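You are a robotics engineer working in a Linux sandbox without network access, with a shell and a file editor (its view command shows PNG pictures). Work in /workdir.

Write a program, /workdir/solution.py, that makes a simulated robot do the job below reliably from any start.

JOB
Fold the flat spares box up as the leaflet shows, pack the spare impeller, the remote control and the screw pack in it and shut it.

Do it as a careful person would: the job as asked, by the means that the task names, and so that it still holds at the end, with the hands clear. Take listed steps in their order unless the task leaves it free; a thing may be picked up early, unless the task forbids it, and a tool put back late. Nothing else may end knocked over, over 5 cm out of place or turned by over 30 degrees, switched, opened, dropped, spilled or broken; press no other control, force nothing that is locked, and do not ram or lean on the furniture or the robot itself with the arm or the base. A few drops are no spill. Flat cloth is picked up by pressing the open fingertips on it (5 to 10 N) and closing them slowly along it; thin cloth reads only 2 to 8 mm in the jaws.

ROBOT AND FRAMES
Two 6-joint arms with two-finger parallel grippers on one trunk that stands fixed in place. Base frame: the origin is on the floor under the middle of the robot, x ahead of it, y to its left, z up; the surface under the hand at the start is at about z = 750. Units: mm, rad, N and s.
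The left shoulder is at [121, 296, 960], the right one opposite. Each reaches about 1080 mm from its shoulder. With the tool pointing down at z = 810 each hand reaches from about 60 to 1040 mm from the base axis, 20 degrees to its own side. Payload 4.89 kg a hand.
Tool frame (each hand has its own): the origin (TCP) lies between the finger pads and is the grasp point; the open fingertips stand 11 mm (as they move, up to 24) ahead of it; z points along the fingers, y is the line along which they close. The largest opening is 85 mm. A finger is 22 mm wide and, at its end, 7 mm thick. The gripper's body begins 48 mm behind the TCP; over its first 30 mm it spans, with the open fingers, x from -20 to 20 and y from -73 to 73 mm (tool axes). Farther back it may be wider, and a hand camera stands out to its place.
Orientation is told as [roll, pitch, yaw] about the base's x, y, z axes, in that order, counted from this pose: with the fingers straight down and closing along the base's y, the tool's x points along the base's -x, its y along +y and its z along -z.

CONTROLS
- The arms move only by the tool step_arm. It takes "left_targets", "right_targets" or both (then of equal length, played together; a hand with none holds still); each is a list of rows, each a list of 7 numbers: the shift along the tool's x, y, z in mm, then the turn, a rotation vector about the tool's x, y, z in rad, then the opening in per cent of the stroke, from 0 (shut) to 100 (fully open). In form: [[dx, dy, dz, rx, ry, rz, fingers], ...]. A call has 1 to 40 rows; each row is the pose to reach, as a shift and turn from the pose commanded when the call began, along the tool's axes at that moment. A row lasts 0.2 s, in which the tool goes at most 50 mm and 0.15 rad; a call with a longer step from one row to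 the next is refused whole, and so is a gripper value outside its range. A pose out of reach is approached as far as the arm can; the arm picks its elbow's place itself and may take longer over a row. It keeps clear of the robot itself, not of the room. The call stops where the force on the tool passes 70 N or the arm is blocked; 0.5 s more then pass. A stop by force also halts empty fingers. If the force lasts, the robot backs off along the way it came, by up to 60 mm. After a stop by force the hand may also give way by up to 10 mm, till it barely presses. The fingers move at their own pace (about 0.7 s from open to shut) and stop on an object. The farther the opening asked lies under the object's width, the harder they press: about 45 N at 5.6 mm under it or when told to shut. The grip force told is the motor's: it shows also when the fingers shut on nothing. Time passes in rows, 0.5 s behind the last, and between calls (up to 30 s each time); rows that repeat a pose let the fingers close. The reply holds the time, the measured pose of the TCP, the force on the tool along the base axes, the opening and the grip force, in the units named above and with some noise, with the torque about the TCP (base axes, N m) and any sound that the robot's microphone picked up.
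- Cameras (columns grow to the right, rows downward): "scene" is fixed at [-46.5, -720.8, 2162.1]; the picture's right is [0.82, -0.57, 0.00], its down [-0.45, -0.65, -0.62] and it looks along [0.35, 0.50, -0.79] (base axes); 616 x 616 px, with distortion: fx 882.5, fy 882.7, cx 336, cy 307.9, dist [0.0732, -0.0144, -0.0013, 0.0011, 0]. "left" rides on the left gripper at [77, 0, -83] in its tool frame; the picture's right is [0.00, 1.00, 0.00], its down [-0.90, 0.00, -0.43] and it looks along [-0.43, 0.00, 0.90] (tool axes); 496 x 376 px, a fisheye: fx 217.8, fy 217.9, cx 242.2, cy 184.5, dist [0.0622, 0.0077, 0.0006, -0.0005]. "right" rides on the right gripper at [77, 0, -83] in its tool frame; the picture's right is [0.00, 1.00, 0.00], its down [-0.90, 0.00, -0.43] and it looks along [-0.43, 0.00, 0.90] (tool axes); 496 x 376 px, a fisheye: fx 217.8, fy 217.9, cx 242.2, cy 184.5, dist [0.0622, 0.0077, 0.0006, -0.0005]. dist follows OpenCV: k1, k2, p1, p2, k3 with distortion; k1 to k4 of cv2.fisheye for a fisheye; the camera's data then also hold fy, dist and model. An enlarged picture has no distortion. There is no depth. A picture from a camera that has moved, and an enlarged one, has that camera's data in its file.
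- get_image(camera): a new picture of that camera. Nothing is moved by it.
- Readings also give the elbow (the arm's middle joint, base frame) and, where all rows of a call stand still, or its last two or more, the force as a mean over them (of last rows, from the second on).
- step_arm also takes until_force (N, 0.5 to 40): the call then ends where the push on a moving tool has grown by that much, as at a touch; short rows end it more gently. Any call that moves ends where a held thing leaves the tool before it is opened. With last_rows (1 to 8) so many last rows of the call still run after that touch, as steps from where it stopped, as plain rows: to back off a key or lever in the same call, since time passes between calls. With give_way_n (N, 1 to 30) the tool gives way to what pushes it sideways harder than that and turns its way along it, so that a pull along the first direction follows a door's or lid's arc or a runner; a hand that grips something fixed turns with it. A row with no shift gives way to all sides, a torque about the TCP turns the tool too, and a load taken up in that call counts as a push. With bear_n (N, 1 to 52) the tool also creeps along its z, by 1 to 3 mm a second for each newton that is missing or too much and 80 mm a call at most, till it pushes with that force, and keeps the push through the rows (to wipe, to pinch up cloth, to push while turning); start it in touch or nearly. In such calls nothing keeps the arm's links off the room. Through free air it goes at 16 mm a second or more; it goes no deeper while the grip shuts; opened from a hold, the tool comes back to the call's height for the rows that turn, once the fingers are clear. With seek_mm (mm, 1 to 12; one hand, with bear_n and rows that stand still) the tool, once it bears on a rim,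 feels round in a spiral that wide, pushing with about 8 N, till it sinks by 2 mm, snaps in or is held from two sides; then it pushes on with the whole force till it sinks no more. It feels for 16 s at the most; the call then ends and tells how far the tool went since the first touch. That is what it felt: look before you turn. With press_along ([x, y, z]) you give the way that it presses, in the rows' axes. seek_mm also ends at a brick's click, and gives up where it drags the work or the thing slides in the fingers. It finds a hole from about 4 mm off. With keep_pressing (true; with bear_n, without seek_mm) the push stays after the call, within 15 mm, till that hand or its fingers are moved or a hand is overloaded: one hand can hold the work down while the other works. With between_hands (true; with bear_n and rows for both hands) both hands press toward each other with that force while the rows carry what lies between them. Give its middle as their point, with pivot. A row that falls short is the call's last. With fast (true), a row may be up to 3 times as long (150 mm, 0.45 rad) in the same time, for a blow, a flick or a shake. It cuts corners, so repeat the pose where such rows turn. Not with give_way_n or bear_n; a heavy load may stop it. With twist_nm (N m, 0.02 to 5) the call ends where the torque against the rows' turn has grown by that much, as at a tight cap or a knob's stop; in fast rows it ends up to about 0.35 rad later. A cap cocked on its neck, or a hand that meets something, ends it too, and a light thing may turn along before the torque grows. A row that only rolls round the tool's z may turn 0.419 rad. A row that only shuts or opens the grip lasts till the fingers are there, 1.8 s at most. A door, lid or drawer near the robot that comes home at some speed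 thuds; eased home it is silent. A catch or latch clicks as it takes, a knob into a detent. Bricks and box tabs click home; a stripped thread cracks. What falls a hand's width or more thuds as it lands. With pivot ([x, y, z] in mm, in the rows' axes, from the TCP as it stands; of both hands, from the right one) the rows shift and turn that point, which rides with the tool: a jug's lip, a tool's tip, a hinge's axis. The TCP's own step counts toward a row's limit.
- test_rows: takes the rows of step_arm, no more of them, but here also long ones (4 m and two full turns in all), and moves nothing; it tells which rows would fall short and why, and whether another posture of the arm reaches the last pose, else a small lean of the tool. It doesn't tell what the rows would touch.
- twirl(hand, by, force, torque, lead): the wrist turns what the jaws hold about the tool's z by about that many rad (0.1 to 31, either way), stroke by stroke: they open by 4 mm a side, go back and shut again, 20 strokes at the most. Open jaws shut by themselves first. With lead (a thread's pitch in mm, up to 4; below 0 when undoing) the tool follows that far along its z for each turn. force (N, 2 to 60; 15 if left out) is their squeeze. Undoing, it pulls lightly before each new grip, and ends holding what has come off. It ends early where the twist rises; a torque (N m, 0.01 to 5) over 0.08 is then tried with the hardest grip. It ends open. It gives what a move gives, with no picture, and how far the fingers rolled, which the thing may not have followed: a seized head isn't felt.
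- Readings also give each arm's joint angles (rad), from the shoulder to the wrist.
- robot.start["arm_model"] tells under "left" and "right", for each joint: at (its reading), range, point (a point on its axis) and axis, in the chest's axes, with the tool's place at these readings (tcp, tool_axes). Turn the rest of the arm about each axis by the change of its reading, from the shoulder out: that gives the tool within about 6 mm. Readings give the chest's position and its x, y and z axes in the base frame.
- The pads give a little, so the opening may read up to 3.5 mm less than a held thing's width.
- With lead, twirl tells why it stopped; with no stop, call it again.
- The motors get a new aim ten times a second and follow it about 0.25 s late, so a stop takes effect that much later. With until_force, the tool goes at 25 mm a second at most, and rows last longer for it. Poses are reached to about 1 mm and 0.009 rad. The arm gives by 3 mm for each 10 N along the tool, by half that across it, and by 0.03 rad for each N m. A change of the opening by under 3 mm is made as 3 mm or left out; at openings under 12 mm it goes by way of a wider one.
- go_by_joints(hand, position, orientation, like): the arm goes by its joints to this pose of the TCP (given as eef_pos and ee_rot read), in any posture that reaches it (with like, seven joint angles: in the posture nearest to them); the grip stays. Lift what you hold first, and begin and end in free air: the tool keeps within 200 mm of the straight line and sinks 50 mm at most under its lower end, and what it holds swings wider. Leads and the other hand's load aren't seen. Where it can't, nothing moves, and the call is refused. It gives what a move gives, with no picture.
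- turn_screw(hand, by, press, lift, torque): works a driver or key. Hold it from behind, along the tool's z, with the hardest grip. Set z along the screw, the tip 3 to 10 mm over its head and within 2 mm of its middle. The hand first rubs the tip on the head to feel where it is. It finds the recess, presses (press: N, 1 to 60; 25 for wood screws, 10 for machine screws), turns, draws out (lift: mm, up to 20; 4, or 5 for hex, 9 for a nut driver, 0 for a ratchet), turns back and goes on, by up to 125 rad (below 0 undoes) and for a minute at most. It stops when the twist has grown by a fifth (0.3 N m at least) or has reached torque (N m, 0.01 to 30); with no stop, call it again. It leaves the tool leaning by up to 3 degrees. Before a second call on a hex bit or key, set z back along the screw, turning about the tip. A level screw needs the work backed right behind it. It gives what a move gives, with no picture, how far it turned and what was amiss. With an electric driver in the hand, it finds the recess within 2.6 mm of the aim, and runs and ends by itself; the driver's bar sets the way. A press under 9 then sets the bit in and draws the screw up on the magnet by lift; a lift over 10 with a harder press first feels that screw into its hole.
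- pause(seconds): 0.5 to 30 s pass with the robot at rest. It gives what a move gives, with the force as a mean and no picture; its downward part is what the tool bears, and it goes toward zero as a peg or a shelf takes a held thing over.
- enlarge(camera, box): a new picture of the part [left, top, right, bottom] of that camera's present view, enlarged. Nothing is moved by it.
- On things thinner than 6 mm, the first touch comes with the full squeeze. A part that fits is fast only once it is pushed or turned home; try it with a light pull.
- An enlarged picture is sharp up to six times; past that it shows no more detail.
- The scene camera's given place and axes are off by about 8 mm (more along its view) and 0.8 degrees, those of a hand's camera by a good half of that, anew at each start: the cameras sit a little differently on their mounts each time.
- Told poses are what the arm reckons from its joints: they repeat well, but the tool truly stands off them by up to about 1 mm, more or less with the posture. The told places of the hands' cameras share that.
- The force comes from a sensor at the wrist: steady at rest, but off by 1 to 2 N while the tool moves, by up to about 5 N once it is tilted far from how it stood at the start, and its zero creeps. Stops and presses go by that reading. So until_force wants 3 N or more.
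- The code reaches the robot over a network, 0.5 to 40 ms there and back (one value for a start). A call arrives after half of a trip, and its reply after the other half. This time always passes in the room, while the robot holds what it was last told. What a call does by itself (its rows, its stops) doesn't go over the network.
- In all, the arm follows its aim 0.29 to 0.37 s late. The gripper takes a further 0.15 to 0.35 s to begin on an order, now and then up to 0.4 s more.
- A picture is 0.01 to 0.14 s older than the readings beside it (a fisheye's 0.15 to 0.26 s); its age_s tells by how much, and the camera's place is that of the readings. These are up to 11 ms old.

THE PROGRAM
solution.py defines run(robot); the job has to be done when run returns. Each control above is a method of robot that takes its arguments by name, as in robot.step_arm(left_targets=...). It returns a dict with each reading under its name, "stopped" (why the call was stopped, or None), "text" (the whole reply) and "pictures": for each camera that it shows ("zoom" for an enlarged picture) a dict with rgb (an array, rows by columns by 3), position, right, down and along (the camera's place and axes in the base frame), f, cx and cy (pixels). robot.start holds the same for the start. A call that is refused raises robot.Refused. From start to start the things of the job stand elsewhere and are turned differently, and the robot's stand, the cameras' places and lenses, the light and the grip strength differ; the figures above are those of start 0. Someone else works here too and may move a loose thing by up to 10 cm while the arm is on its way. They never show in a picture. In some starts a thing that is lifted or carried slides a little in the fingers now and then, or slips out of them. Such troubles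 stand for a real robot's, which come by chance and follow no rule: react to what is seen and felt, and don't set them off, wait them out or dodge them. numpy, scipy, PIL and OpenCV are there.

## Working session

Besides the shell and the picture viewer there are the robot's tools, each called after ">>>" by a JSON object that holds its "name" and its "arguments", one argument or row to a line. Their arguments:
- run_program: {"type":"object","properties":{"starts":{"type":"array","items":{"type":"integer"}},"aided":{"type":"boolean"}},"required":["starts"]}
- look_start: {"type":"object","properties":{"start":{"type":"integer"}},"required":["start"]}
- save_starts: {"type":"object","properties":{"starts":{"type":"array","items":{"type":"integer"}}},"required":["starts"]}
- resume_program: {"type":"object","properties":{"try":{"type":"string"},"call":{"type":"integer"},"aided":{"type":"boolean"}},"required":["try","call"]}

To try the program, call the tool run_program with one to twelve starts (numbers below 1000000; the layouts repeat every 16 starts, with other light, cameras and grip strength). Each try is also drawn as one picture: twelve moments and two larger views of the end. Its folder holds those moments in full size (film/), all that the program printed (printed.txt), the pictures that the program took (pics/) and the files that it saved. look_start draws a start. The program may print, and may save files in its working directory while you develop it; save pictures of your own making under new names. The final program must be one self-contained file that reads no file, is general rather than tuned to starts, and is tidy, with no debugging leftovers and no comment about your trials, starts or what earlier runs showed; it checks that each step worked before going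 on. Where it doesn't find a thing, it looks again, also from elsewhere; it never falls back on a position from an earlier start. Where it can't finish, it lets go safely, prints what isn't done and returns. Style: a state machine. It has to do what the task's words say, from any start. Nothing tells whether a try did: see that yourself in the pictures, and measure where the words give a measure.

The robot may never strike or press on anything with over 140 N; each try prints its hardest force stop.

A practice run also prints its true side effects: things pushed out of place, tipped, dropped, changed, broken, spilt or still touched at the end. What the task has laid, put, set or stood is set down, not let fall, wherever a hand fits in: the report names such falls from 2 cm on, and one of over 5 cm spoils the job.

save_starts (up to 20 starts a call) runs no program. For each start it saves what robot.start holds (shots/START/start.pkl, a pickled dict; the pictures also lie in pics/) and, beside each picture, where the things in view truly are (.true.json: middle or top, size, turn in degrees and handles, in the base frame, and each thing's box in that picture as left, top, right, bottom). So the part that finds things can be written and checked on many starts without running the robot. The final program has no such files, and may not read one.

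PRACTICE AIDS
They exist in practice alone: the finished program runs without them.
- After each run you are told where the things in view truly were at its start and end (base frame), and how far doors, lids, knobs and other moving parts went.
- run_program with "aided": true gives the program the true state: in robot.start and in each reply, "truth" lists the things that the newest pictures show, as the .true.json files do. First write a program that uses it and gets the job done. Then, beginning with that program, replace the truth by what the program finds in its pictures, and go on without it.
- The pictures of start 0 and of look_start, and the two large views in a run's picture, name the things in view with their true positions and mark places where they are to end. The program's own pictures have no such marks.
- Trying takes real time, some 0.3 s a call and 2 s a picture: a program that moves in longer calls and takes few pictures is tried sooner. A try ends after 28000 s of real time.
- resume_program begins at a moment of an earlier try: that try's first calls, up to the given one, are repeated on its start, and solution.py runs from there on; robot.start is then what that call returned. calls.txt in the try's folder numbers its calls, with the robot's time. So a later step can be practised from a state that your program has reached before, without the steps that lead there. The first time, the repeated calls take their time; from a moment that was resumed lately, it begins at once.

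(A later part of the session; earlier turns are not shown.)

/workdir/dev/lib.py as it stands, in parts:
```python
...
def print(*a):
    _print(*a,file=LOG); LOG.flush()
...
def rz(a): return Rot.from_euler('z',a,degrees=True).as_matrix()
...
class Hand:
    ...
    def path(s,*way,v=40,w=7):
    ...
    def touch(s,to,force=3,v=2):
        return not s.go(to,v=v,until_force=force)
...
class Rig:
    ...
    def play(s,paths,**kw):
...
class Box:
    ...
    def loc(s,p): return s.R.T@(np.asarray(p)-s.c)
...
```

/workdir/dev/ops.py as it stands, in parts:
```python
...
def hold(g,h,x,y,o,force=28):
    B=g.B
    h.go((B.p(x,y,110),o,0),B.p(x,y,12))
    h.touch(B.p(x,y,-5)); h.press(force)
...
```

```bash
cd /workdir; ls; ls runs dev; cat dev/lib.py
```

```text
all_right.png
all_scene.png
dev
leaf.png
log.txt
pics
rect.png
runs
shots
solution.py
start0
v.png
dev:
build.py
cam.py
e1.py
e2.py
e3.py
e4.py
e5.py
geo.py
k1.py
kin.py
lib.py
lib0.py
m1.py
m2.py
mont.py
ops.py
r1.py
r2.py
r3.py

runs:
002_start3
003_start3
004_start3
005_start8
006_start8
007_start8
008_start8
009_start8
010_start8
011_start3
012_start3
013_start3
014_start3
import json, time, math
import numpy as np, cv2
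from scipy.spatial.transform import Rotation as Rot
np.set_printoptions(precision=1,suppress=True,linewidth=160)
LOG=open('log.txt','w')
_print=print
def print(*a):
    _print(*a,file=LOG); LOG.flush()
R0=np.diag([-1.,1.,-1.])
TIP=23.6
rad=np.radians
def sind(a): return np.sin(rad(a))
def cosd(a): return np.cos(rad(a))
def rz(a): return Rot.from_euler('z',a,degrees=True).as_matrix()
def attitude(o):
    """o=(camera azimuth, lean toward +x, lean toward +y) in degrees"""
    return Rot.from_rotvec(rad([-o[2],o[1],0])).as_matrix()@rz(o[0]-180)@R0
def reach(gap):
    """fingertip ahead of TCP at that opening"""
    return TIP-57*(math.sqrt(1-(5.5/57)**2)-math.sqrt(1-((gap/2-5.5)/57)**2))*0.96
class Arm:
    """Kinematics and capsule hull of one arm."""
    def __init__(s,model,chest):
        k=[0,1,3,4,5,6]; s.k=k
        s.at=np.array(model['at'])[k]; s.range=np.array(model['range'])[k]
        s.pt=np.array(model['point'],float)[k]+chest; s.ax=np.array(model['axis'],float)[k]
        s.ax/=np.linalg.norm(s.ax,axis=1)[:,None]
        s.tcp=np.array(model['tcp'],float)+chest; s.Rt=Rot.from_matrix(np.array(model['tool_axes']).T).as_matrix()
    def fk(s,q):
        R=np.eye(3); t=np.zeros(3); P=[];A=[]
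        for p,a,Q in zip(s.pt,s.ax,Rot.from_rotvec(s.ax*(q-s.at)[:,None]).as_matrix()):
            P.append(R@p+t); A.append(R@a); t=t+R@(p-Q@p); R=R@Q
        return np.array(P),np.array(A),R@s.tcp+t,R@s.Rt
    def ik(s,q,p,R):
        for _ in range(30):
            P,A,t,Rt=s.fk(q); e=np.r_[p-t,300*Rot.from_matrix(R@Rt.T).as_rotvec()]
            if np.linalg.norm(e)<.5: break
            J=np.r_[np.cross(A,t-P).T,300*A.T]
            d=np.linalg.solve(J.T@J+25*np.eye(6),J.T@e); q=q+d*min(1,.3/np.abs(d).max())
        return q,np.linalg.norm(e)
    def hull(s,q,gap):
        P,A,t,R=s.fk(q); x,y,z=R.T; w=t-242*z
        side=(P[1]-P[0])/np.linalg.norm(P[1]-P[0]); lat=(P[4]-P[3])/np.linalg.norm(P[4]-P[3]); fw=(w-P[4])/np.linalg.norm(w-P[4])
        e1=P[2]+side*138; h=gap/2
        return dict(upper=(P[1],e1,55),elbow=(e1,P[2],62),fore=(P[2],P[3],45),w1=(P[3]-lat*15,P[4],45),w2=(P[4]-fw*15,w,45),w3=(w-z*15,t-125*z,43),
            links=(t-70*z-y*(45+h*.25),t-70*z+y*(45+h*.25),24),knuck=(t-30*z-y*(12+h),t-30*z+y*(12+h),19),cam=(t-120*z+30*x,t-99*z+80*x,22),block=(t-112*z-42*x,t-92*z-42*x,18),
            f1=(t-20*z+y*(h+3),t+8*z+y*(h+3),12),f2=(t-20*z-y*(h+3),t+8*z-y*(h+3),12))
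def beads(H):
    f=np.linspace(0,1,12)[:,None]
    return np.concatenate([a+(b-a)*f for a,b,r in H.values()]),np.repeat([r for a,b,r in H.values()],12),np.repeat(list(H),12)
def clearance(HL,HR):
    (a,ra,na),(b,rb,nb)=beads(HL),beads(HR)
    D=np.linalg.norm(a[:,None]-b[None],axis=2)-ra[:,None]-rb[None]
    i,j=np.unravel_index(D.argmin(),D.shape); return D[i,j],f'{na[i]}-{nb[j]}'
class Hand:
    def __init__(s,rig,name):
        s.rig=rig; s.name=name; s.gap=min(85,rig.last[name+'_opening']); s.o=np.array([180.,0,0])
        if s.gap<2: s.gap=0
        s.sync()
    def measured(s):
        L=s.rig.last
        return np.array(L[s.name+'_eef_pos'],float), Rot.from_euler('xyz',L[s.name+'_ee_rot']).as_matrix()@R0
    def sync(s):
        s.p,s.R=s.measured()
        up=-s.R[:,2]; t=math.degrees(math.acos(min(1,up[2])))/max(1e-9,math.hypot(*up[:2]))
        lean=up[:2]*t
        x=Rot.from_rotvec(rad([-lean[1],lean[0],0])).as_matrix().T@s.R[:,0]
        az=math.degrees(math.atan2(x[1],x[0])); lo=-50 if s.name=='left' else 35
        s.o=np.array([(az-lo)%360+lo,*lean])
    @property
    def force(s): return np.array(s.rig.last[s.name+'_force'])
    @property
    def tip(s):
        p,R=s.measured(); return p+R[:,2]*reach(s.gap)
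    @property
    def aim(s): return s.p+s.R[:,2]*reach(s.gap)
    def path(s,*way,v=40,w=7):
        cur=(s.aim,s.o,s.gap); out=[]
        for wp in way:
            if not isinstance(wp,tuple): wp=(wp,)
            wp=(*wp,None,None)[:3]
            nxt=tuple(c if a is None else np.array(a,float) for a,c in zip(wp,cur))
            n=max(1,math.ceil(max(np.linalg.norm(nxt[0]-cur[0])/v,np.linalg.norm(nxt[1]-cur[1])/w)-1e-6))
            for i in range(1,n+1):
                t,o,gap=(a+(b-a)*i/n for a,b in zip(cur,nxt))
                R=attitude(o); out.append((t-R[:,2]*reach(float(gap)),R,float(gap),o))
            cur=nxt
        return out
    def go(s,*way,v=40,w=7,**kw): return s.rig.play({s:s.path(*way,v=v,w=w)},**kw)
    def touch(s,to,force=3,v=2):
        return not s.go(to,v=v,until_force=force)
    def press(s,force):
        s.go(None,None,bear_n=force,keep_pressing=True,press_along=[float(a) for a in s.R.T@[0,0,-1]])
class Rig:
    def __init__(s,robot):
        s.r=robot; s.last=robot.start; s.L=Hand(s,'left'); s.R=Hand(s,'right'); s.T={}
        s.arms={h:Arm(MODEL[h.name],np.array([0,0,960.])) for h in (s.L,s.R)}; s.scene=SCENE
    def guard(s,paths,n):
        q={h:np.array(s.last[h.name+'_joint angles'])[a.k] for h,a in s.arms.items()}
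        H={h:a.hull(q[h],h.gap) for h,a in s.arms.items()}; worst=(1e9,'')
        for i in sorted({*range(0,n,3),n-1}):
            for h,p in paths.items():
                q[h],e=s.arms[h].ik(q[h],p[i][0],p[i][1]); H[h]=s.arms[h].hull(q[h],p[i][2])
                if e>2 or abs(q[h][5])>3.03: raise RuntimeError(f'reach {h.name} {e} {q[h]}')
                b,r,nm=beads(H[h]); j=(b[:,1]+r).argmax()
                if b[j,1]+r[j]>545 and h.aim[1]<300: print('   wall?',nm[j],b[j,1]+r[j])
            worst=min(worst,clearance(H[s.L],H[s.R]))
        if worst[0]<25: print(f'   near {worst[0]:.0f} {worst[1]}')
        if worst[0]<3: raise RuntimeError('arms')
    def play(s,paths,**kw):
        n=max(len(p) for p in paths.values())
        paths={h:p+[p[-1]]*(n-len(p)) for h,p in paths.items()}
        s.guard(paths,n)
        k=-(-n//40); m=-(-n//k)
        for i in range(0,n,m):
            args={h.name+'_targets':[[*map(float,h.R.T@(q-h.p)),*map(float,Rot.from_matrix(h.R.T@R).as_rotvec()),min(100,g/0.85)] for q,R,g,o in p[i:i+m]] for h,p in paths.items()}
            s.last=s.r.step_arm(**args,**kw)
            extra=[l[:200] for l in s.last['text'].split('\n') if not l.startswith(('time','left_','right_','chest','left joints','right joints','truth','stops')) and 'as was asked' not in l]
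            if extra: print('   !',*extra)
            for h,p in paths.items(): h.p,h.R,h.gap,h.o=p[i:i+m][-1]
            if s.last['stopped'] or 'bear_n' in kw:
                for h in paths: h.sync()
            if s.last['stopped'] and 'as was asked' not in s.last['stopped']: raise RuntimeError('stop')
            if s.last['stopped']: return False
        return True
    def wait(s,t): s.last=s.r.pause(seconds=t)
    def look(s,*cams):
        for c in cams:
            r=s.r.get_image(camera=c)
            if 'truth' in r: s.last['truth']=r['truth']
    def zoom(s,P,half=170):
        sc=s.scene; c=np.array(P)-sc['position']; d=c@sc['along']
        u=sc['cx']+sc['f']*(c@sc['right'])/d; v=sc['cy']+sc['f']*(c@sc['down'])/d; h=half*sc['f']/d
        r=s.r.enlarge(camera='scene',box=[int(max(0,u-h)),int(max(0,v-h)),int(min(616,u+h)),int(min(616,v+h))])
        if 'truth' in r: s.last['truth']=r['truth']
def truth(r):
    return {t['name'].replace('flat spares box ',''):t for t in r.get('truth',[])}
class Box:
    def __init__(s,c,yaw): s.c=np.array([c[0],c[1],750.]); s.yaw=yaw; s.R=rz(yaw)
    def p(s,x,y,z): return s.c+s.R@np.array([x,y,z],float)
    def d(s,x,y,z): return s.R@np.array([x,y,z],float)
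    def loc(s,p): return s.R.T@(np.asarray(p)-s.c)
    def o(s,az,lx=0,ly=0):
        return np.array([az+(s.yaw%360)-180,*s.d(lx,ly,0)[:2]])
def true_box(r):
    T=truth(r); A=[];Bp=[]
    for n,q in (('left side',(-101.5,0)),('right side',(101.5,0)),('front wall',(0,-81.5)),('back wall',(0,81.5))):
        if n in T: A.append(q); Bp.append(T[n]['pivot'][:2])
    if 'lid' in T and abs(T['lid']['pivot'][2]-751.5)<1.6 and abs(T['lid']['centre'][2]-751.5)<2: A.append((0,211.3)); Bp.append(T['lid']['centre'][:2])
    b=T['flat spares box']; yaw=b['yaw']
    A.append((0,0)); Bp.append(b['centre'][:2]); A=np.array(A,float); Bp=np.array(Bp)
    if len(A)>=4:
        a=A-A.mean(0); c=Bp-Bp.mean(0); y2=np.degrees(np.arctan2((a[:,0]*c[:,1]-a[:,1]*c[:,0]).sum(),(a*c).sum()))
        yaw+=np.clip((y2-yaw+180)%360-180,-.5,.5)
    return Box(Bp.mean(0)-rz(yaw)[:2,:2]@A.mean(0),yaw%360)
def angles(r):
    T=truth(r); b=T.get('flat spares box')
    ab=lambda n:''.join(w[0] for w in n.split()) if ' ' in n else n
    return ' '.join(f"{ab(n)}={t['now']:.0f}" for n,t in sorted(T.items()) if 'now' in t and abs(t['now'])>0.5)+(f" box({b['centre'][0]:.0f},{b['centre'][1]:.0f},{b['centre'][2]-751:.0f};{b['yaw']%360:.0f},t{b['tilt']})" if b else '')
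def st(g,tag,h=None):
    print(f'{tag:8s} t={g.last["time"]:.0f}',*([g.B.loc(h.tip),'F',g.B.R.T@h.force] if h else []),angles(g.last))
```

```bash
cd /workdir; cat dev/ops.py; cat dev/m1.py; cat dev/build.py; cat dev/mont.py; cat dev/cam.py
```

```text
def drag(g,goal):
    L,R=g.L,g.R
    for _ in range(2):
        g.look('scene','left','right'); g.B=B=true_box(g.last); st(g,'drag')
        turn=goal.yaw-B.yaw
        if abs(turn)<3 and np.linalg.norm(goal.c-B.c)<15: break
        sign={L:1,R:-1} if turn>0 else {L:-1,R:1}
        m0=B.p(0,68,0); m1=goal.p(0,68,0)
        def at(h,f,x,y,z):
            yaw=B.yaw+turn*f
            az=yaw+(0 if sign[h]>0 else 180); lo=-50 if h is L else 35
            return (m0+(m1-m0)*f+rz(yaw)@[sign[h]*x,y-68,z],np.array([(az-lo)%360+lo,0,0]),0)
        g.play({h:h.path(at(h,0,141,151,100),at(h,0,141,151,8)) for h in (L,R)})
        for h in (L,R): h.touch(at(h,0,141,151,-5)[0])
        z={h:B.loc(h.tip)[2]-.7 for h in (L,R)}; print('z',z.values())
        n=int(max(abs(turn)/3,np.linalg.norm(m1-m0)/10,4))
        g.play({h:h.path(at(h,0,135,148,z[h]),*[at(h,f,131,146,z[h]) for f in np.linspace(0,1,n+1)]) for h in (L,R)})
        print(L.force,R.force)
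        g.play({h:h.path(at(h,1,138,150,z[h]+1),at(h,1,138,150,120)) for h in (L,R)})
def hold(g,h,x,y,o,force=28):
    B=g.B
    h.go((B.p(x,y,110),o,0),B.p(x,y,12))
    h.touch(B.p(x,y,-5)); h.press(force)
def release(g,h,up=110):
    h.go(h.aim+[0,0,up]); h.sync()
def across(o,toward):
    y=attitude(o)[:,1]; return y*np.sign(y@toward)
def fold_wall(g,h,hinge,out,length,az,over,gap=55,secs=7,sq=4.5):
    """hinge: box point, out: unit box direction from hinge to the free edge"""
    B=g.B; hinge=np.array([*hinge,0.]); out=np.array([*out,0.])
    o=B.o(az,*(out[:2]*6.5)); y=across(o,-B.d(*out))*gap/2
    def at(u,z): return B.p(*(hinge+out*u+[0,0,z]))+y
    h.go((at(length+8,100),o,gap),at(length+8,8))
    h.touch(at(length+8,-6)); z0=B.loc(h.tip-y)[2]; st(g,f'table {z0:.1f}',h)
    def pt(a):
        if a<=90: return at(length*cosd(a)+1.5*sind(a)-np.interp(a,[0,30,60],[sq,sq,0]),z0+min(length*sind(a)-.6,np.interp(a,[50,90],[.74*length,length-10])))
        r=length-10
        return at(r*cosd(a)+1.5*sind(a),z0+1+r*sind(a)-1.5*cosd(a))
    h.go(at(length+8,z0-.6),pt(0),pt(0),v=3); st(g,'squeeze',h)
    h.go(*[pt(a) for a in np.arange(0,31,2.5)]); st(g,'30',h)
    h.go(*[pt(a) for a in np.linspace(33,over,22)]); g.wait(secs); st(g,'over',h)
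    h.go(*[pt(a) for a in np.linspace(over,90,5)],pt(90)+B.d(*out)*18,at(20,110)); st(g,'rest',h)
def fold_ear(g,h,sx,sy,side,over,o,secs=6):
    B=g.B; z=18
    def pt(a,r=38,clear=0):
        along=np.array([-sx*sind(a),sy*cosd(a),0]); normal=np.array([sx*cosd(a),sy*sind(a),0])
        n=attitude(o).T@B.d(*normal)
        half=max(11*abs(n[0])+7*abs(n[1]),7*abs(n[0])+12.5*abs(n[1]))
        return B.p(*(np.array([sx*(101.5+30*cosd(side)),sy*78.3,z])+along*r+normal*(half+1.5+clear)))
    h.go((pt(0,clear=14)+[0,0,80],o,0),pt(0,clear=14))
    h.go(*[pt(a) for a in np.linspace(0,90,13)]); st(g,'ear90',h)
    h.go(*[pt(a) for a in np.linspace(90,over,10)]); g.wait(secs); st(g,'over',h)
    h.go(*[pt(a) for a in np.linspace(over,60,9)],pt(60)+[0,0,80]); st(g,'rest',h)
def main(g,L,R):
    drag(g,Box([620,-120],180)); B=g.B
    g.play({L:L.path((B.p(0,-120,130),(135,0,0))),R:R.path((B.p(0,200,130),(270,0,0)))})
    for sx in (-1,1):
        hold(g,L,-sx*60,-25,B.o(180 if sx<0 else 0,0,-25))
        g.look('left'); g.B=B=true_box(g.last)
        R.go(B.p(sx*135,200,130))
        fold_wall(g,R,(sx*101.5,20),(sx,0),53.2,270,137)
        R.go(B.p(sx*100,200,130))
        release(g,L)
    g.zoom(B.p(0,0,0))
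    L.go((B.p(-120,-130,130),(180,0,0)))
    hold(g,R,0,65,B.o(180,0,25))
    g.look('right'); g.B=B=true_box(g.last)
    for sx in (-1,1):
        fold_ear(g,L,sx,-1,80,140,B.o(180))
    g.zoom(B.p(0,0,0)); g.look('right','left')
import sys,pickle
start=int(sys.argv[1]); d=pickle.load(open(f'shots/{start}/start.pkl','rb'))
sc={k:(v.tolist() if hasattr(v,'tolist') else v) for k,v in d['pictures']['scene'].items() if k!='rgb'}
src=open('dev/lib.py').read()+f"MODEL={d['arm_model']!r}\nSCENE={{k:np.array(v) for k,v in {sc!r}.items()}}\n"+open('dev/ops.py').read()+open(sys.argv[2]).read()
src+='''
def run(robot):
    import traceback
    g=Rig(robot)
    try: main(g,g.L,g.R)
    except Exception: print(traceback.format_exc()[-600:]); g.zoom(g.B.p(0,30,0),230); g.look('left','right')
'''
open('solution.py','w').write(src)
import sys,glob
from PIL import Image, ImageDraw
run=sys.argv[1]; pat=sys.argv[2] if len(sys.argv)>2 else '*'; cols=int(sys.argv[3]) if len(sys.argv)>3 else 3
d=sorted(glob.glob(f'runs/{int(run):03d}_*'))[0]
fs=[f for p in pat.split(',') for f in sorted(glob.glob(f'{d}/pics/{p}.png')) if '/000_' not in f]
if len(sys.argv)>4: fs=eval('fs['+sys.argv[4]+']')
ims=[Image.open(f) for f in fs]; w=max(i.width for i in ims); h=max(i.height for i in ims)
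W=Image.new('RGB',(w*min(cols,len(ims)),h*(-(-len(ims)//cols))))
for k,(f,i) in enumerate(zip(fs,ims)):
    ImageDraw.Draw(i).text((4,4),f.split('/')[-1],fill=(255,255,0)); W.paste(i,((k%cols)*w,(k//cols)*h))
W.save('v.png'); print(len(fs),W.size)
import numpy as np, cv2, json
def load(path):
    d=json.load(open(path[:-4]+'.json')); d['rgb']=cv2.imread(path)[...,::-1].copy(); return d
def project(p,P):
    P=np.asarray(P,float); d=P-np.array(p['position'])
    x=d@np.array(p['right']); y=d@np.array(p['down']); z=d@np.array(p['along'])
    k=p.get('dist'); fy=p.get('fy',p['f'])
    if p.get('model')=='fisheye':
        r=np.hypot(x,y)+1e-9; t=np.arctan2(r,z); td=t*(1+k[0]*t**2+k[1]*t**4+k[2]*t**6+k[3]*t**8)
        u,v=x/r*td,y/r*td
    else:
        u,v=x/z,y/z
        if k is not None:
            r2=u*u+v*v; g=1+k[0]*r2+k[1]*r2**2+k[4]*r2**3
            u,v=u*g+2*k[2]*u*v+k[3]*(r2+2*u*u),v*g+k[2]*(r2+2*v*v)+2*k[3]*u*v
    return np.stack([p['cx']+p['f']*u,p['cy']+fy*v],-1)
def rectify(p,c,yaw,xr,yr,res,z=753):
    xs=np.arange(xr[0],xr[1],res); ys=np.arange(yr[1],yr[0],-res)
    X,Y=np.meshgrid(xs,ys); ca,sa=np.cos(yaw),np.sin(yaw)
    P=np.stack([c[0]+ca*X-sa*Y,c[1]+sa*X+ca*Y,np.full_like(X,z)],-1)
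    uv=project(p,P).astype(np.float32)
    return cv2.remap(p['rgb'],uv[...,0],uv[...,1],cv2.INTER_CUBIC)
```

View /workdir/start0/pics/000_scene.png

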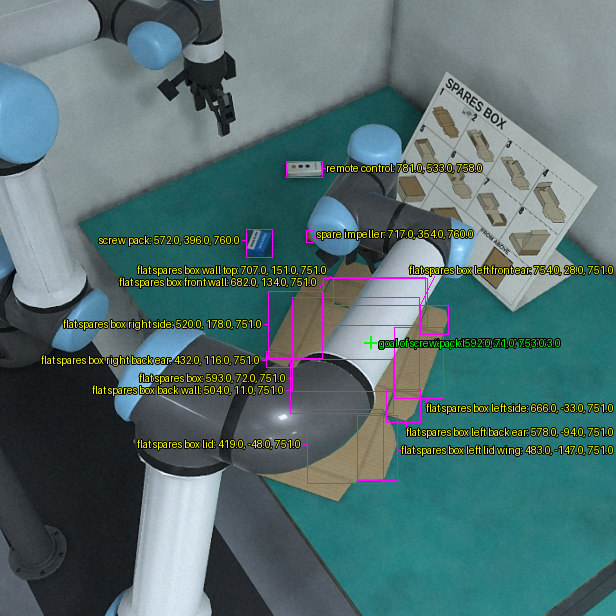

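View /workdir/leaf.png

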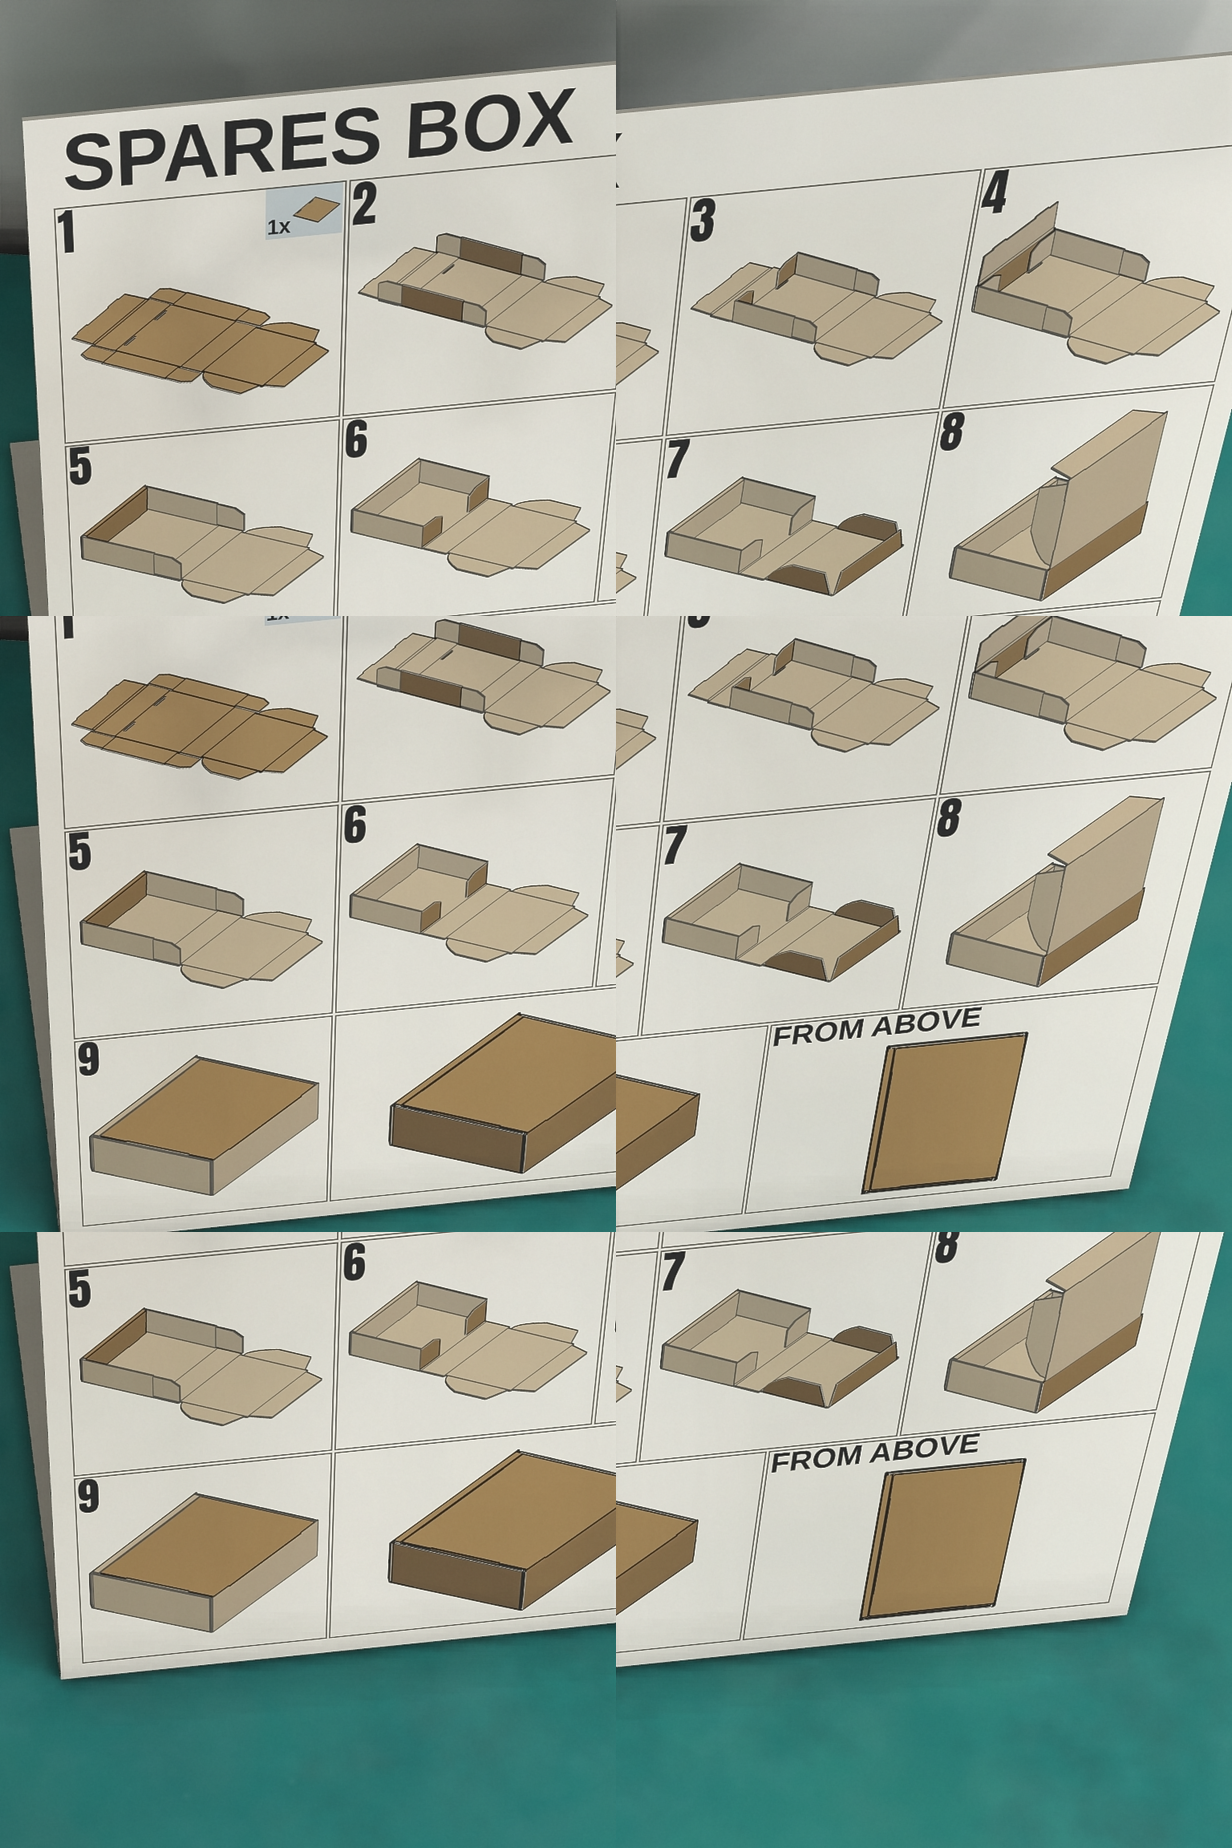

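```bash
cd /workdir; ls shots/0 shots/0/pics; cat shots/0/pics/000_scene.true.json | head -c 5000; echo; cat runs/014_start3/log.txt
```

```text
shots/0:
pics
start.pkl

shots/0/pics:
000_left.json
000_left.png
000_left.true.json
000_right.json
000_right.png
000_right.true.json
000_scene.json
000_scene.png
000_scene.true.json
{"time_s": 0.0, "things": [{"name": "flat spares box", "centre": [593.0, 72.0, 751.0], "size": [203.0, 163.0, 3.0], "yaw": 125.0, "tilt": 0, "foot_top_z": [750.0, 753.0], "box": [292, 297, 419, 391]}, {"name": "spare impeller", "centre": [717.0, 354.0, 760.0], "size": [102.0, 103.0, 20.0], "yaw": 172.0, "tilt": 0, "foot_top_z": [750.0, 770.0], "box": [306, 230, 313, 242]}, {"name": "flat spares box inside", "top": [592.0, 71.0, 753.0], "size": [176.0, 126.0], "yaw": 125.0}, {"name": "remote control", "centre": [781.0, 533.0, 758.0], "size": [36.0, 80.0, 17.0], "yaw": 59.0, "tilt": 0, "foot_top_z": [750.0, 767.0], "box": [286, 161, 322, 177]}, {"name": "screw pack", "centre": [572.0, 396.0, 760.0], "size": [55.0, 38.0, 20.0], "yaw": -139.0, "tilt": 0, "foot_top_z": [750.0, 770.0], "box": [246, 229, 272, 257]}, {"name": "flat spares box back wall", "centre": [504.0, 11.0, 751.0], "moves": "turns", "axis": [-0.57, 0.82, 0.0], "pivot": [526.0, 26.0, 751.0], "now": -0.0, "shut_open": [90.0, 0.0], "box": [290, 359, 393, 413]}, {"name": "flat spares box left back ear", "centre": [578.0, -94.0, 751.0], "handles": [[553.0, -98.0, 751.0]], "moves": "turns", "axis": [-0.57, 0.82, 0.0], "pivot": [602.0, -78.0, 751.0], "now": 0.0, "shut_open": [90.0, 0.0], "box": [386, 389, 420, 422]}, {"name": "flat spares box left side", "centre": [666.0, -33.0, 751.0], "moves": "turns", "axis": [-0.82, -0.57, 0.0], "pivot": [651.0, -11.0, 751.0], "now": 0.0, "shut_open": [90.0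, 0.0], "box": [394, 327, 443, 398]}, {"name": "flat spares box lid", "centre": [419.0, -48.0, 751.0], "moves": "turns", "axis": [-0.57, 0.82, 0.0], "pivot": [482.0, -4.0, 751.0], "now": 0.0, "shut_open": [90.0, 0.0], "box": [307, 409, 383, 483]}, {"name": "flat spares box right back ear", "centre": [432.0, 116.0, 751.0], "handles": [[415.0, 100.0, 751.0]], "moves": "turns", "axis": [-0.57, 0.82, 0.0], "pivot": [455.0, 134.0, 751.0], "now": 0.0, "shut_open": [90.0, 0.0], "box": [266, 351, 293, 367]}, {"name": "flat spares box right side", "centre": [520.0, 178.0, 751.0], "moves": "turns", "axis": [0.82, 0.57, 0.0], "pivot": [535.0, 156.0, 751.0], "now": 0.0, "shut_open": [90.0, 0.0], "box": [268, 291, 322, 358]}, {"name": "flat spares box front wall", "centre": [682.0, 134.0, 751.0], "moves": "turns", "axis": [0.57, -0.82, 0.0], "pivot": [660.0, 119.0, 751.0], "now": -0.0, "shut_open": [90.0, 0.0], "box": [323, 278, 427, 325]}, {"name": "flat spares box left lid wing", "centre": [483.0, -147.0, 751.0], "handles": [[483.0, -167.0, 751.0]], "moves": "turns", "axis": [-0.82, -0.57, 0.0], "pivot": [475.0, -128.0, 751.0], "now": 0.0, "shut_open": [90.0, 0.0], "box": [357, 415, 397, 480]}, {"name": "flat spares box left front ear", "centre": [754.0, 28.0, 751.0], "handles": [[767.0, 50.0, 751.0]], "moves": "turns", "axis": [0.57, -0.82, 0.0], "pivot": [731.0, 11.0, 751.0], "now": -0.0, "shut_open": [90.0, 0.0], "box": [420, 305, 448, 334]}, {"name": "flat spares box wall top", "centre": [707.0, 151.0, 751.0], "moves": "turns", "axis": [0.57, -0.82, 0.0], "pivot": [704.0, 149.0, 751.0], "now": -0.0, "shut_open": [90.0, 0.0], "box": [333, 277, 425, 305]}, {"name": "flat spares box right lid wing", "centre": [350.0, 47.0, 751.0], "handles": [[330.0, 53.0, 751.0]], "moves": "turns",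 "axis": [0.82, 0.57, 0.0], "pivot": [364.0, 32.0, 751.0], "now": 0.0, "shut_open": [90.0, 0.0]}]}
drag     t=0  box(619,110,0;156,t0)
z dict_values([np.float64(-0.8999528000158079), np.float64(-0.4999056001259532)])
n drag
    g.play({h:h.path(at(h,0,135,148,z[h]),*[at(h,f,131,146,z[h]) for f in np.linspace(0,1,n+1)]) for h in (L,R)})
    ~~~~~~^^^^^^^^^^^^^^^^^^^^^^^^^^^^^^^^^^^^^^^^^^^^^^^^^^^^^^^^^^^^^^^^^^^^^^^^^^^^^^^^^^^^^^^^^^^^^^^^^^^^^^^
  File "solution.py", line 113, in play
    s.guard(paths,n)
    ~~~~~~~^^^^^^^^^
  File "solution.py", line 104, in guard
    if e>2 or abs(q[h][5])>3.03: raise RuntimeError(f'reach {h.name} {e} {q[h]}')
                                 ^^^^^^^^^^^^^^^^^^^^^^^^^^^^^^^^^^^^^^^^^^^^^^^^
RuntimeError: reach right 0.45481584922905466 [ 0.   0.8  1.5  2.3  1.6 -3.1]
```

```bash
cd /workdir; python3 - <<'E'
s=open('dev/ops.py').read()
a=s.index("        def at(h,f,x,y,z):"); b=s.index("def hold(")
s=s[:a]+'''        k={h:round(((160 if h is L else 200)-B.yaw-turn/2)/90) for h in (L,R)}
        def at(h,f,out,z):
            yaw=B.yaw+turn*f
            x,y=np.array((134,150.3) if k[h]%2 else (131,146))+out*np.array([.9,.45])
            return (m0+(m1-m0)*f+rz(yaw)@[sign[h]*x,y-68,z],np.array([yaw+90*k[h],0,0]),0)
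        g.play({h:h.path(at(h,0,11,100),at(h,0,11,8)) for h in (L,R)})
        for h in (L,R): h.touch(at(h,0,11,-5)[0])
        z={h:B.loc(h.tip)[2]-.5 for h in (L,R)}; print('z',z.values())
        n=int(max(abs(turn)/3,np.linalg.norm(m1-m0)/10,4))
        g.play({h:h.path(at(h,0,5,z[h]),*[at(h,f,0,z[h]) for f in np.linspace(0,1,n+1)]) for h in (L,R)})
        print(L.force,R.force)
        g.play({h:h.path(at(h,1,8,z[h]+1),at(h,1,8,120)) for h in (L,R)})
'''+s[b:]
open('dev/ops.py','w').write(s)
E
python3 dev/build.py 3 dev/m1.py
```

```text
(no output)
```

>>> {"name": "run_program", "arguments": {
  "starts": [3],
  "aided": true
}}

```text
start 3: the program ran to its end; ended at 66 s after 34 calls; force stops 0; side effects: none; picture: runs/015_start3/film.png
truly, at the start (base frame, mm): flat spares box middle [619.0, 110.0, 751.0], turned 156.0 degrees; spare impeller middle [980.0, 269.0, 760.0], turned -56.0 degrees; flat spares box inside top [618.0, 108.0, 753.0], turned 156.0 degrees; remote control middle [641.0, 405.0, 758.0], turned -117.0 degrees; screw pack middle [742.0, 425.0, 760.0], turned 108.0 degrees; flat spares box right front ear middle [545.0, 260.0, 751.0], turned to -0.0 degrees (shut 90.0, open 0.0); flat spares box lid middle [533.0, -83.0, 751.0], turned to 0.0 degrees (shut 90.0, open 0.0); flat spares box back wall middle [575.0, 11.0, 751.0], turned to -0.0 degrees (shut 90.0, open 0.0); flat spares box left lid wing middle [639.0, -134.0, 751.0], turned to 0.0 degrees (shut 90.0, open 0.0); flat spares box right lid wing middle [425.0, -39.0, 751.0], turned to 0.0 degrees (shut 90.0, open 0.0); flat spares box left back ear middle [692.0, -40.0, 751.0], turned to 0.0 degrees (shut 90.0, open 0.0); flat spares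 box lid flap middle [493.0, -173.0, 751.0], turned to 0.0 degrees (shut 90.0, open 0.0); flat spares box right back ear middle [458.0, 64.0, 751.0], turned to 0.0 degrees (shut 90.0, open 0.0); flat spares box inner wall middle [687.0, 263.0, 751.0], turned to -0.0 degrees (shut 90.0, open 0.0); flat spares box wall top middle [675.0, 236.0, 751.0], turned to -0.0 degrees (shut 90.0, open 0.0); flat spares box front wall middle [663.0, 209.0, 751.0], turned to -0.0 degrees (shut 90.0, open 0.0)
truly, at the end (base frame, mm): flat spares box middle [619.0, 106.0, 752.0], turned 157.0 degrees; spare impeller middle [980.0, 269.0, 760.0], turned -56.0 degrees; flat spares box inside top [619.0, 105.0, 753.0], turned 157.0 degrees; remote control middle [641.0, 405.0, 758.0], turned -117.0 degrees; screw pack middle [742.0, 425.0, 760.0], turned 108.0 degrees; flat spares box right side middle [501.0, 157.0, 752.0], turned to 0.0 degrees (shut 90.0, open 0.0); flat spares box left lid wing middle [643.0, -137.0, 752.0], turned to 0.0 degrees (shut 90.0, open 0.0); flat spares box front wall middle [662.0, 206.0, 752.0], turned to 0.0 degrees (shut 90.0, open 0.0); flat spares box right front ear middle [543.0, 256.0, 752.0], turned to 0.0 degrees (shut 90.0, open 0.0); flat spares box wall top middle [673.0, 234.0, 752.0], turned to -0.0 degrees (shut 90.0, open 0.0); flat spares box left back ear middle [695.0, -43.0, 752.0], turned to 0.0 degrees (shut 90.0, open 0.0); flat spares box lid middle [537.0, -88.0, 752.0], turned to 0.0 degrees (shut 90.0, open 0.0); flat spares box inner wall middle [685.0, 261.0, 752.0], turned to -0.0 degrees (shut 90.0, open 0.0); flat spares box back wall middle [577.0, 7.0, 752.0], turned to 0.0 degrees (shut 90.0, open 0.0); flat spares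 box right back ear middle [459.0, 58.0, 752.0], turned to 0.0 degrees (shut 90.0, open 0.0); flat spares box lid flap middle [498.0, -179.0, 752.0], turned to -0.0 degrees (shut 90.0, open 0.0)
truly, parts that move: flat spares box right front ear turns from 90 (shut) to 0 (open) degrees: -0 at the start, -0 to -0 on the way, 0 at the end; flat spares box lid turns from 90 (shut) to 0 (open) degrees: 0 at the start, 0 to 0 on the way, 0 at the end; flat spares box back wall turns from 90 (shut) to 0 (open) degrees: -0 at the start, -0 to -0 on the way, 0 at the end; flat spares box left lid wing turns from 90 (shut) to 0 (open) degrees: 0 at the start, 0 to 0 on the way, 0 at the end; flat spares box right lid wing turns from 90 (shut) to 0 (open) degrees: 0 at the start, 0 to 0.1 on the way, 0.1 at the end; flat spares box left back ear turns from 90 (shut) to 0 (open) degrees: 0 at the start, 0 to 0 on the way, 0 at the end; flat spares box lid flap turns from 90 (shut) to 0 (open) degrees: 0 at the start, -0.1 to 0 on the way, -0 at the end; flat spares box right back ear turns from 90 (shut) to 0 (open) degrees: 0 at the start, 0 to 0 on the way, 0 at the end
```

```bash
cd /workdir; d=$(ls -d runs/* | tail -1); cat $d/log.txt; ls $d $d/pics | head -60
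```

```text
drag     t=0  box(619,110,0;156,t0)
z dict_values([np.float64(-0.6999882000010302), np.float64(-0.29984660030777377)])
[-1.3  2.6  4.2] [-0.1  0.4 -0.2]
drag     t=15  box(619,109,1;156,t0)
z dict_values([np.float64(-0.699952800015808), np.float64(0.0003775979861302403)])
[-1.   1.2  1.8] [-1.2  2.7  3.3]
   near 12 w2-w2
table 1.4 t=43 [-135.8   21.1    4.5] F [-0.2 -1.   0.6]  box(619,107,0;157,t0)
squeeze  t=45 [-125.7   19.7    3.6] F [-8.4 -1.2  0.8]  box(619,107,0;157,t0)
30       t=48 [-116.    19.9   29.8] F [-0.7 -0.6  0.6] ls=2 box(619,107,0;157,t0)
over     t=60 [-43.2  20.1  35.2] F [ 0.  -1.1  0. ] ls=2 box(619,107,0;157,t0)
rest     t=63 [-94.5  20.2 112.3] F [-0.3 -1.2 -0.4] ls=2 box(619,107,0;157,t0)
^^^^^^^^^^^^^^^^^^^^^^^^^^^^^^^
  File "solution.py", line 89, in go
    def go(s,*way,v=40,w=7,**kw): return s.rig.play({s:s.path(*way,v=v,w=w)},**kw)
                                         ~~~~~~~~~~^^^^^^^^^^^^^^^^^^^^^^^^^^^^^^^
  File "solution.py", line 113, in play
    s.guard(paths,n)
    ~~~~~~~^^^^^^^^^
  File "solution.py", line 104, in guard
    if e>2 or abs(q[h][5])>3.03: raise RuntimeError(f'reach {h.name} {e} {q[h]}')
                                 ^^^^^^^^^^^^^^^^^^^^^^^^^^^^^^^^^^^^^^^^^^^^^^^^
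RuntimeError: reach left 0.009679765219819416 [ 0.1  0.6  1.5  2.   1.2 -3.3]

runs/015_start3:
calls.txt
film
film.png
log.txt
pics
printed.txt
solution.py

runs/015_start3/pics:
000_left.json
000_left.png
000_right.json
000_right.png
000_scene.json
000_scene.png
001_scene.json
001_scene.png
002_left.json
002_left.png
003_right.json
003_right.png
011_scene.json
011_scene.png
012_left.json
012_left.png
013_right.json
013_right.png
027_left.json
027_left.png
043_zoom.json
043_zoom.png
044_left.json
044_left.png
045_right.json
045_right.png
```

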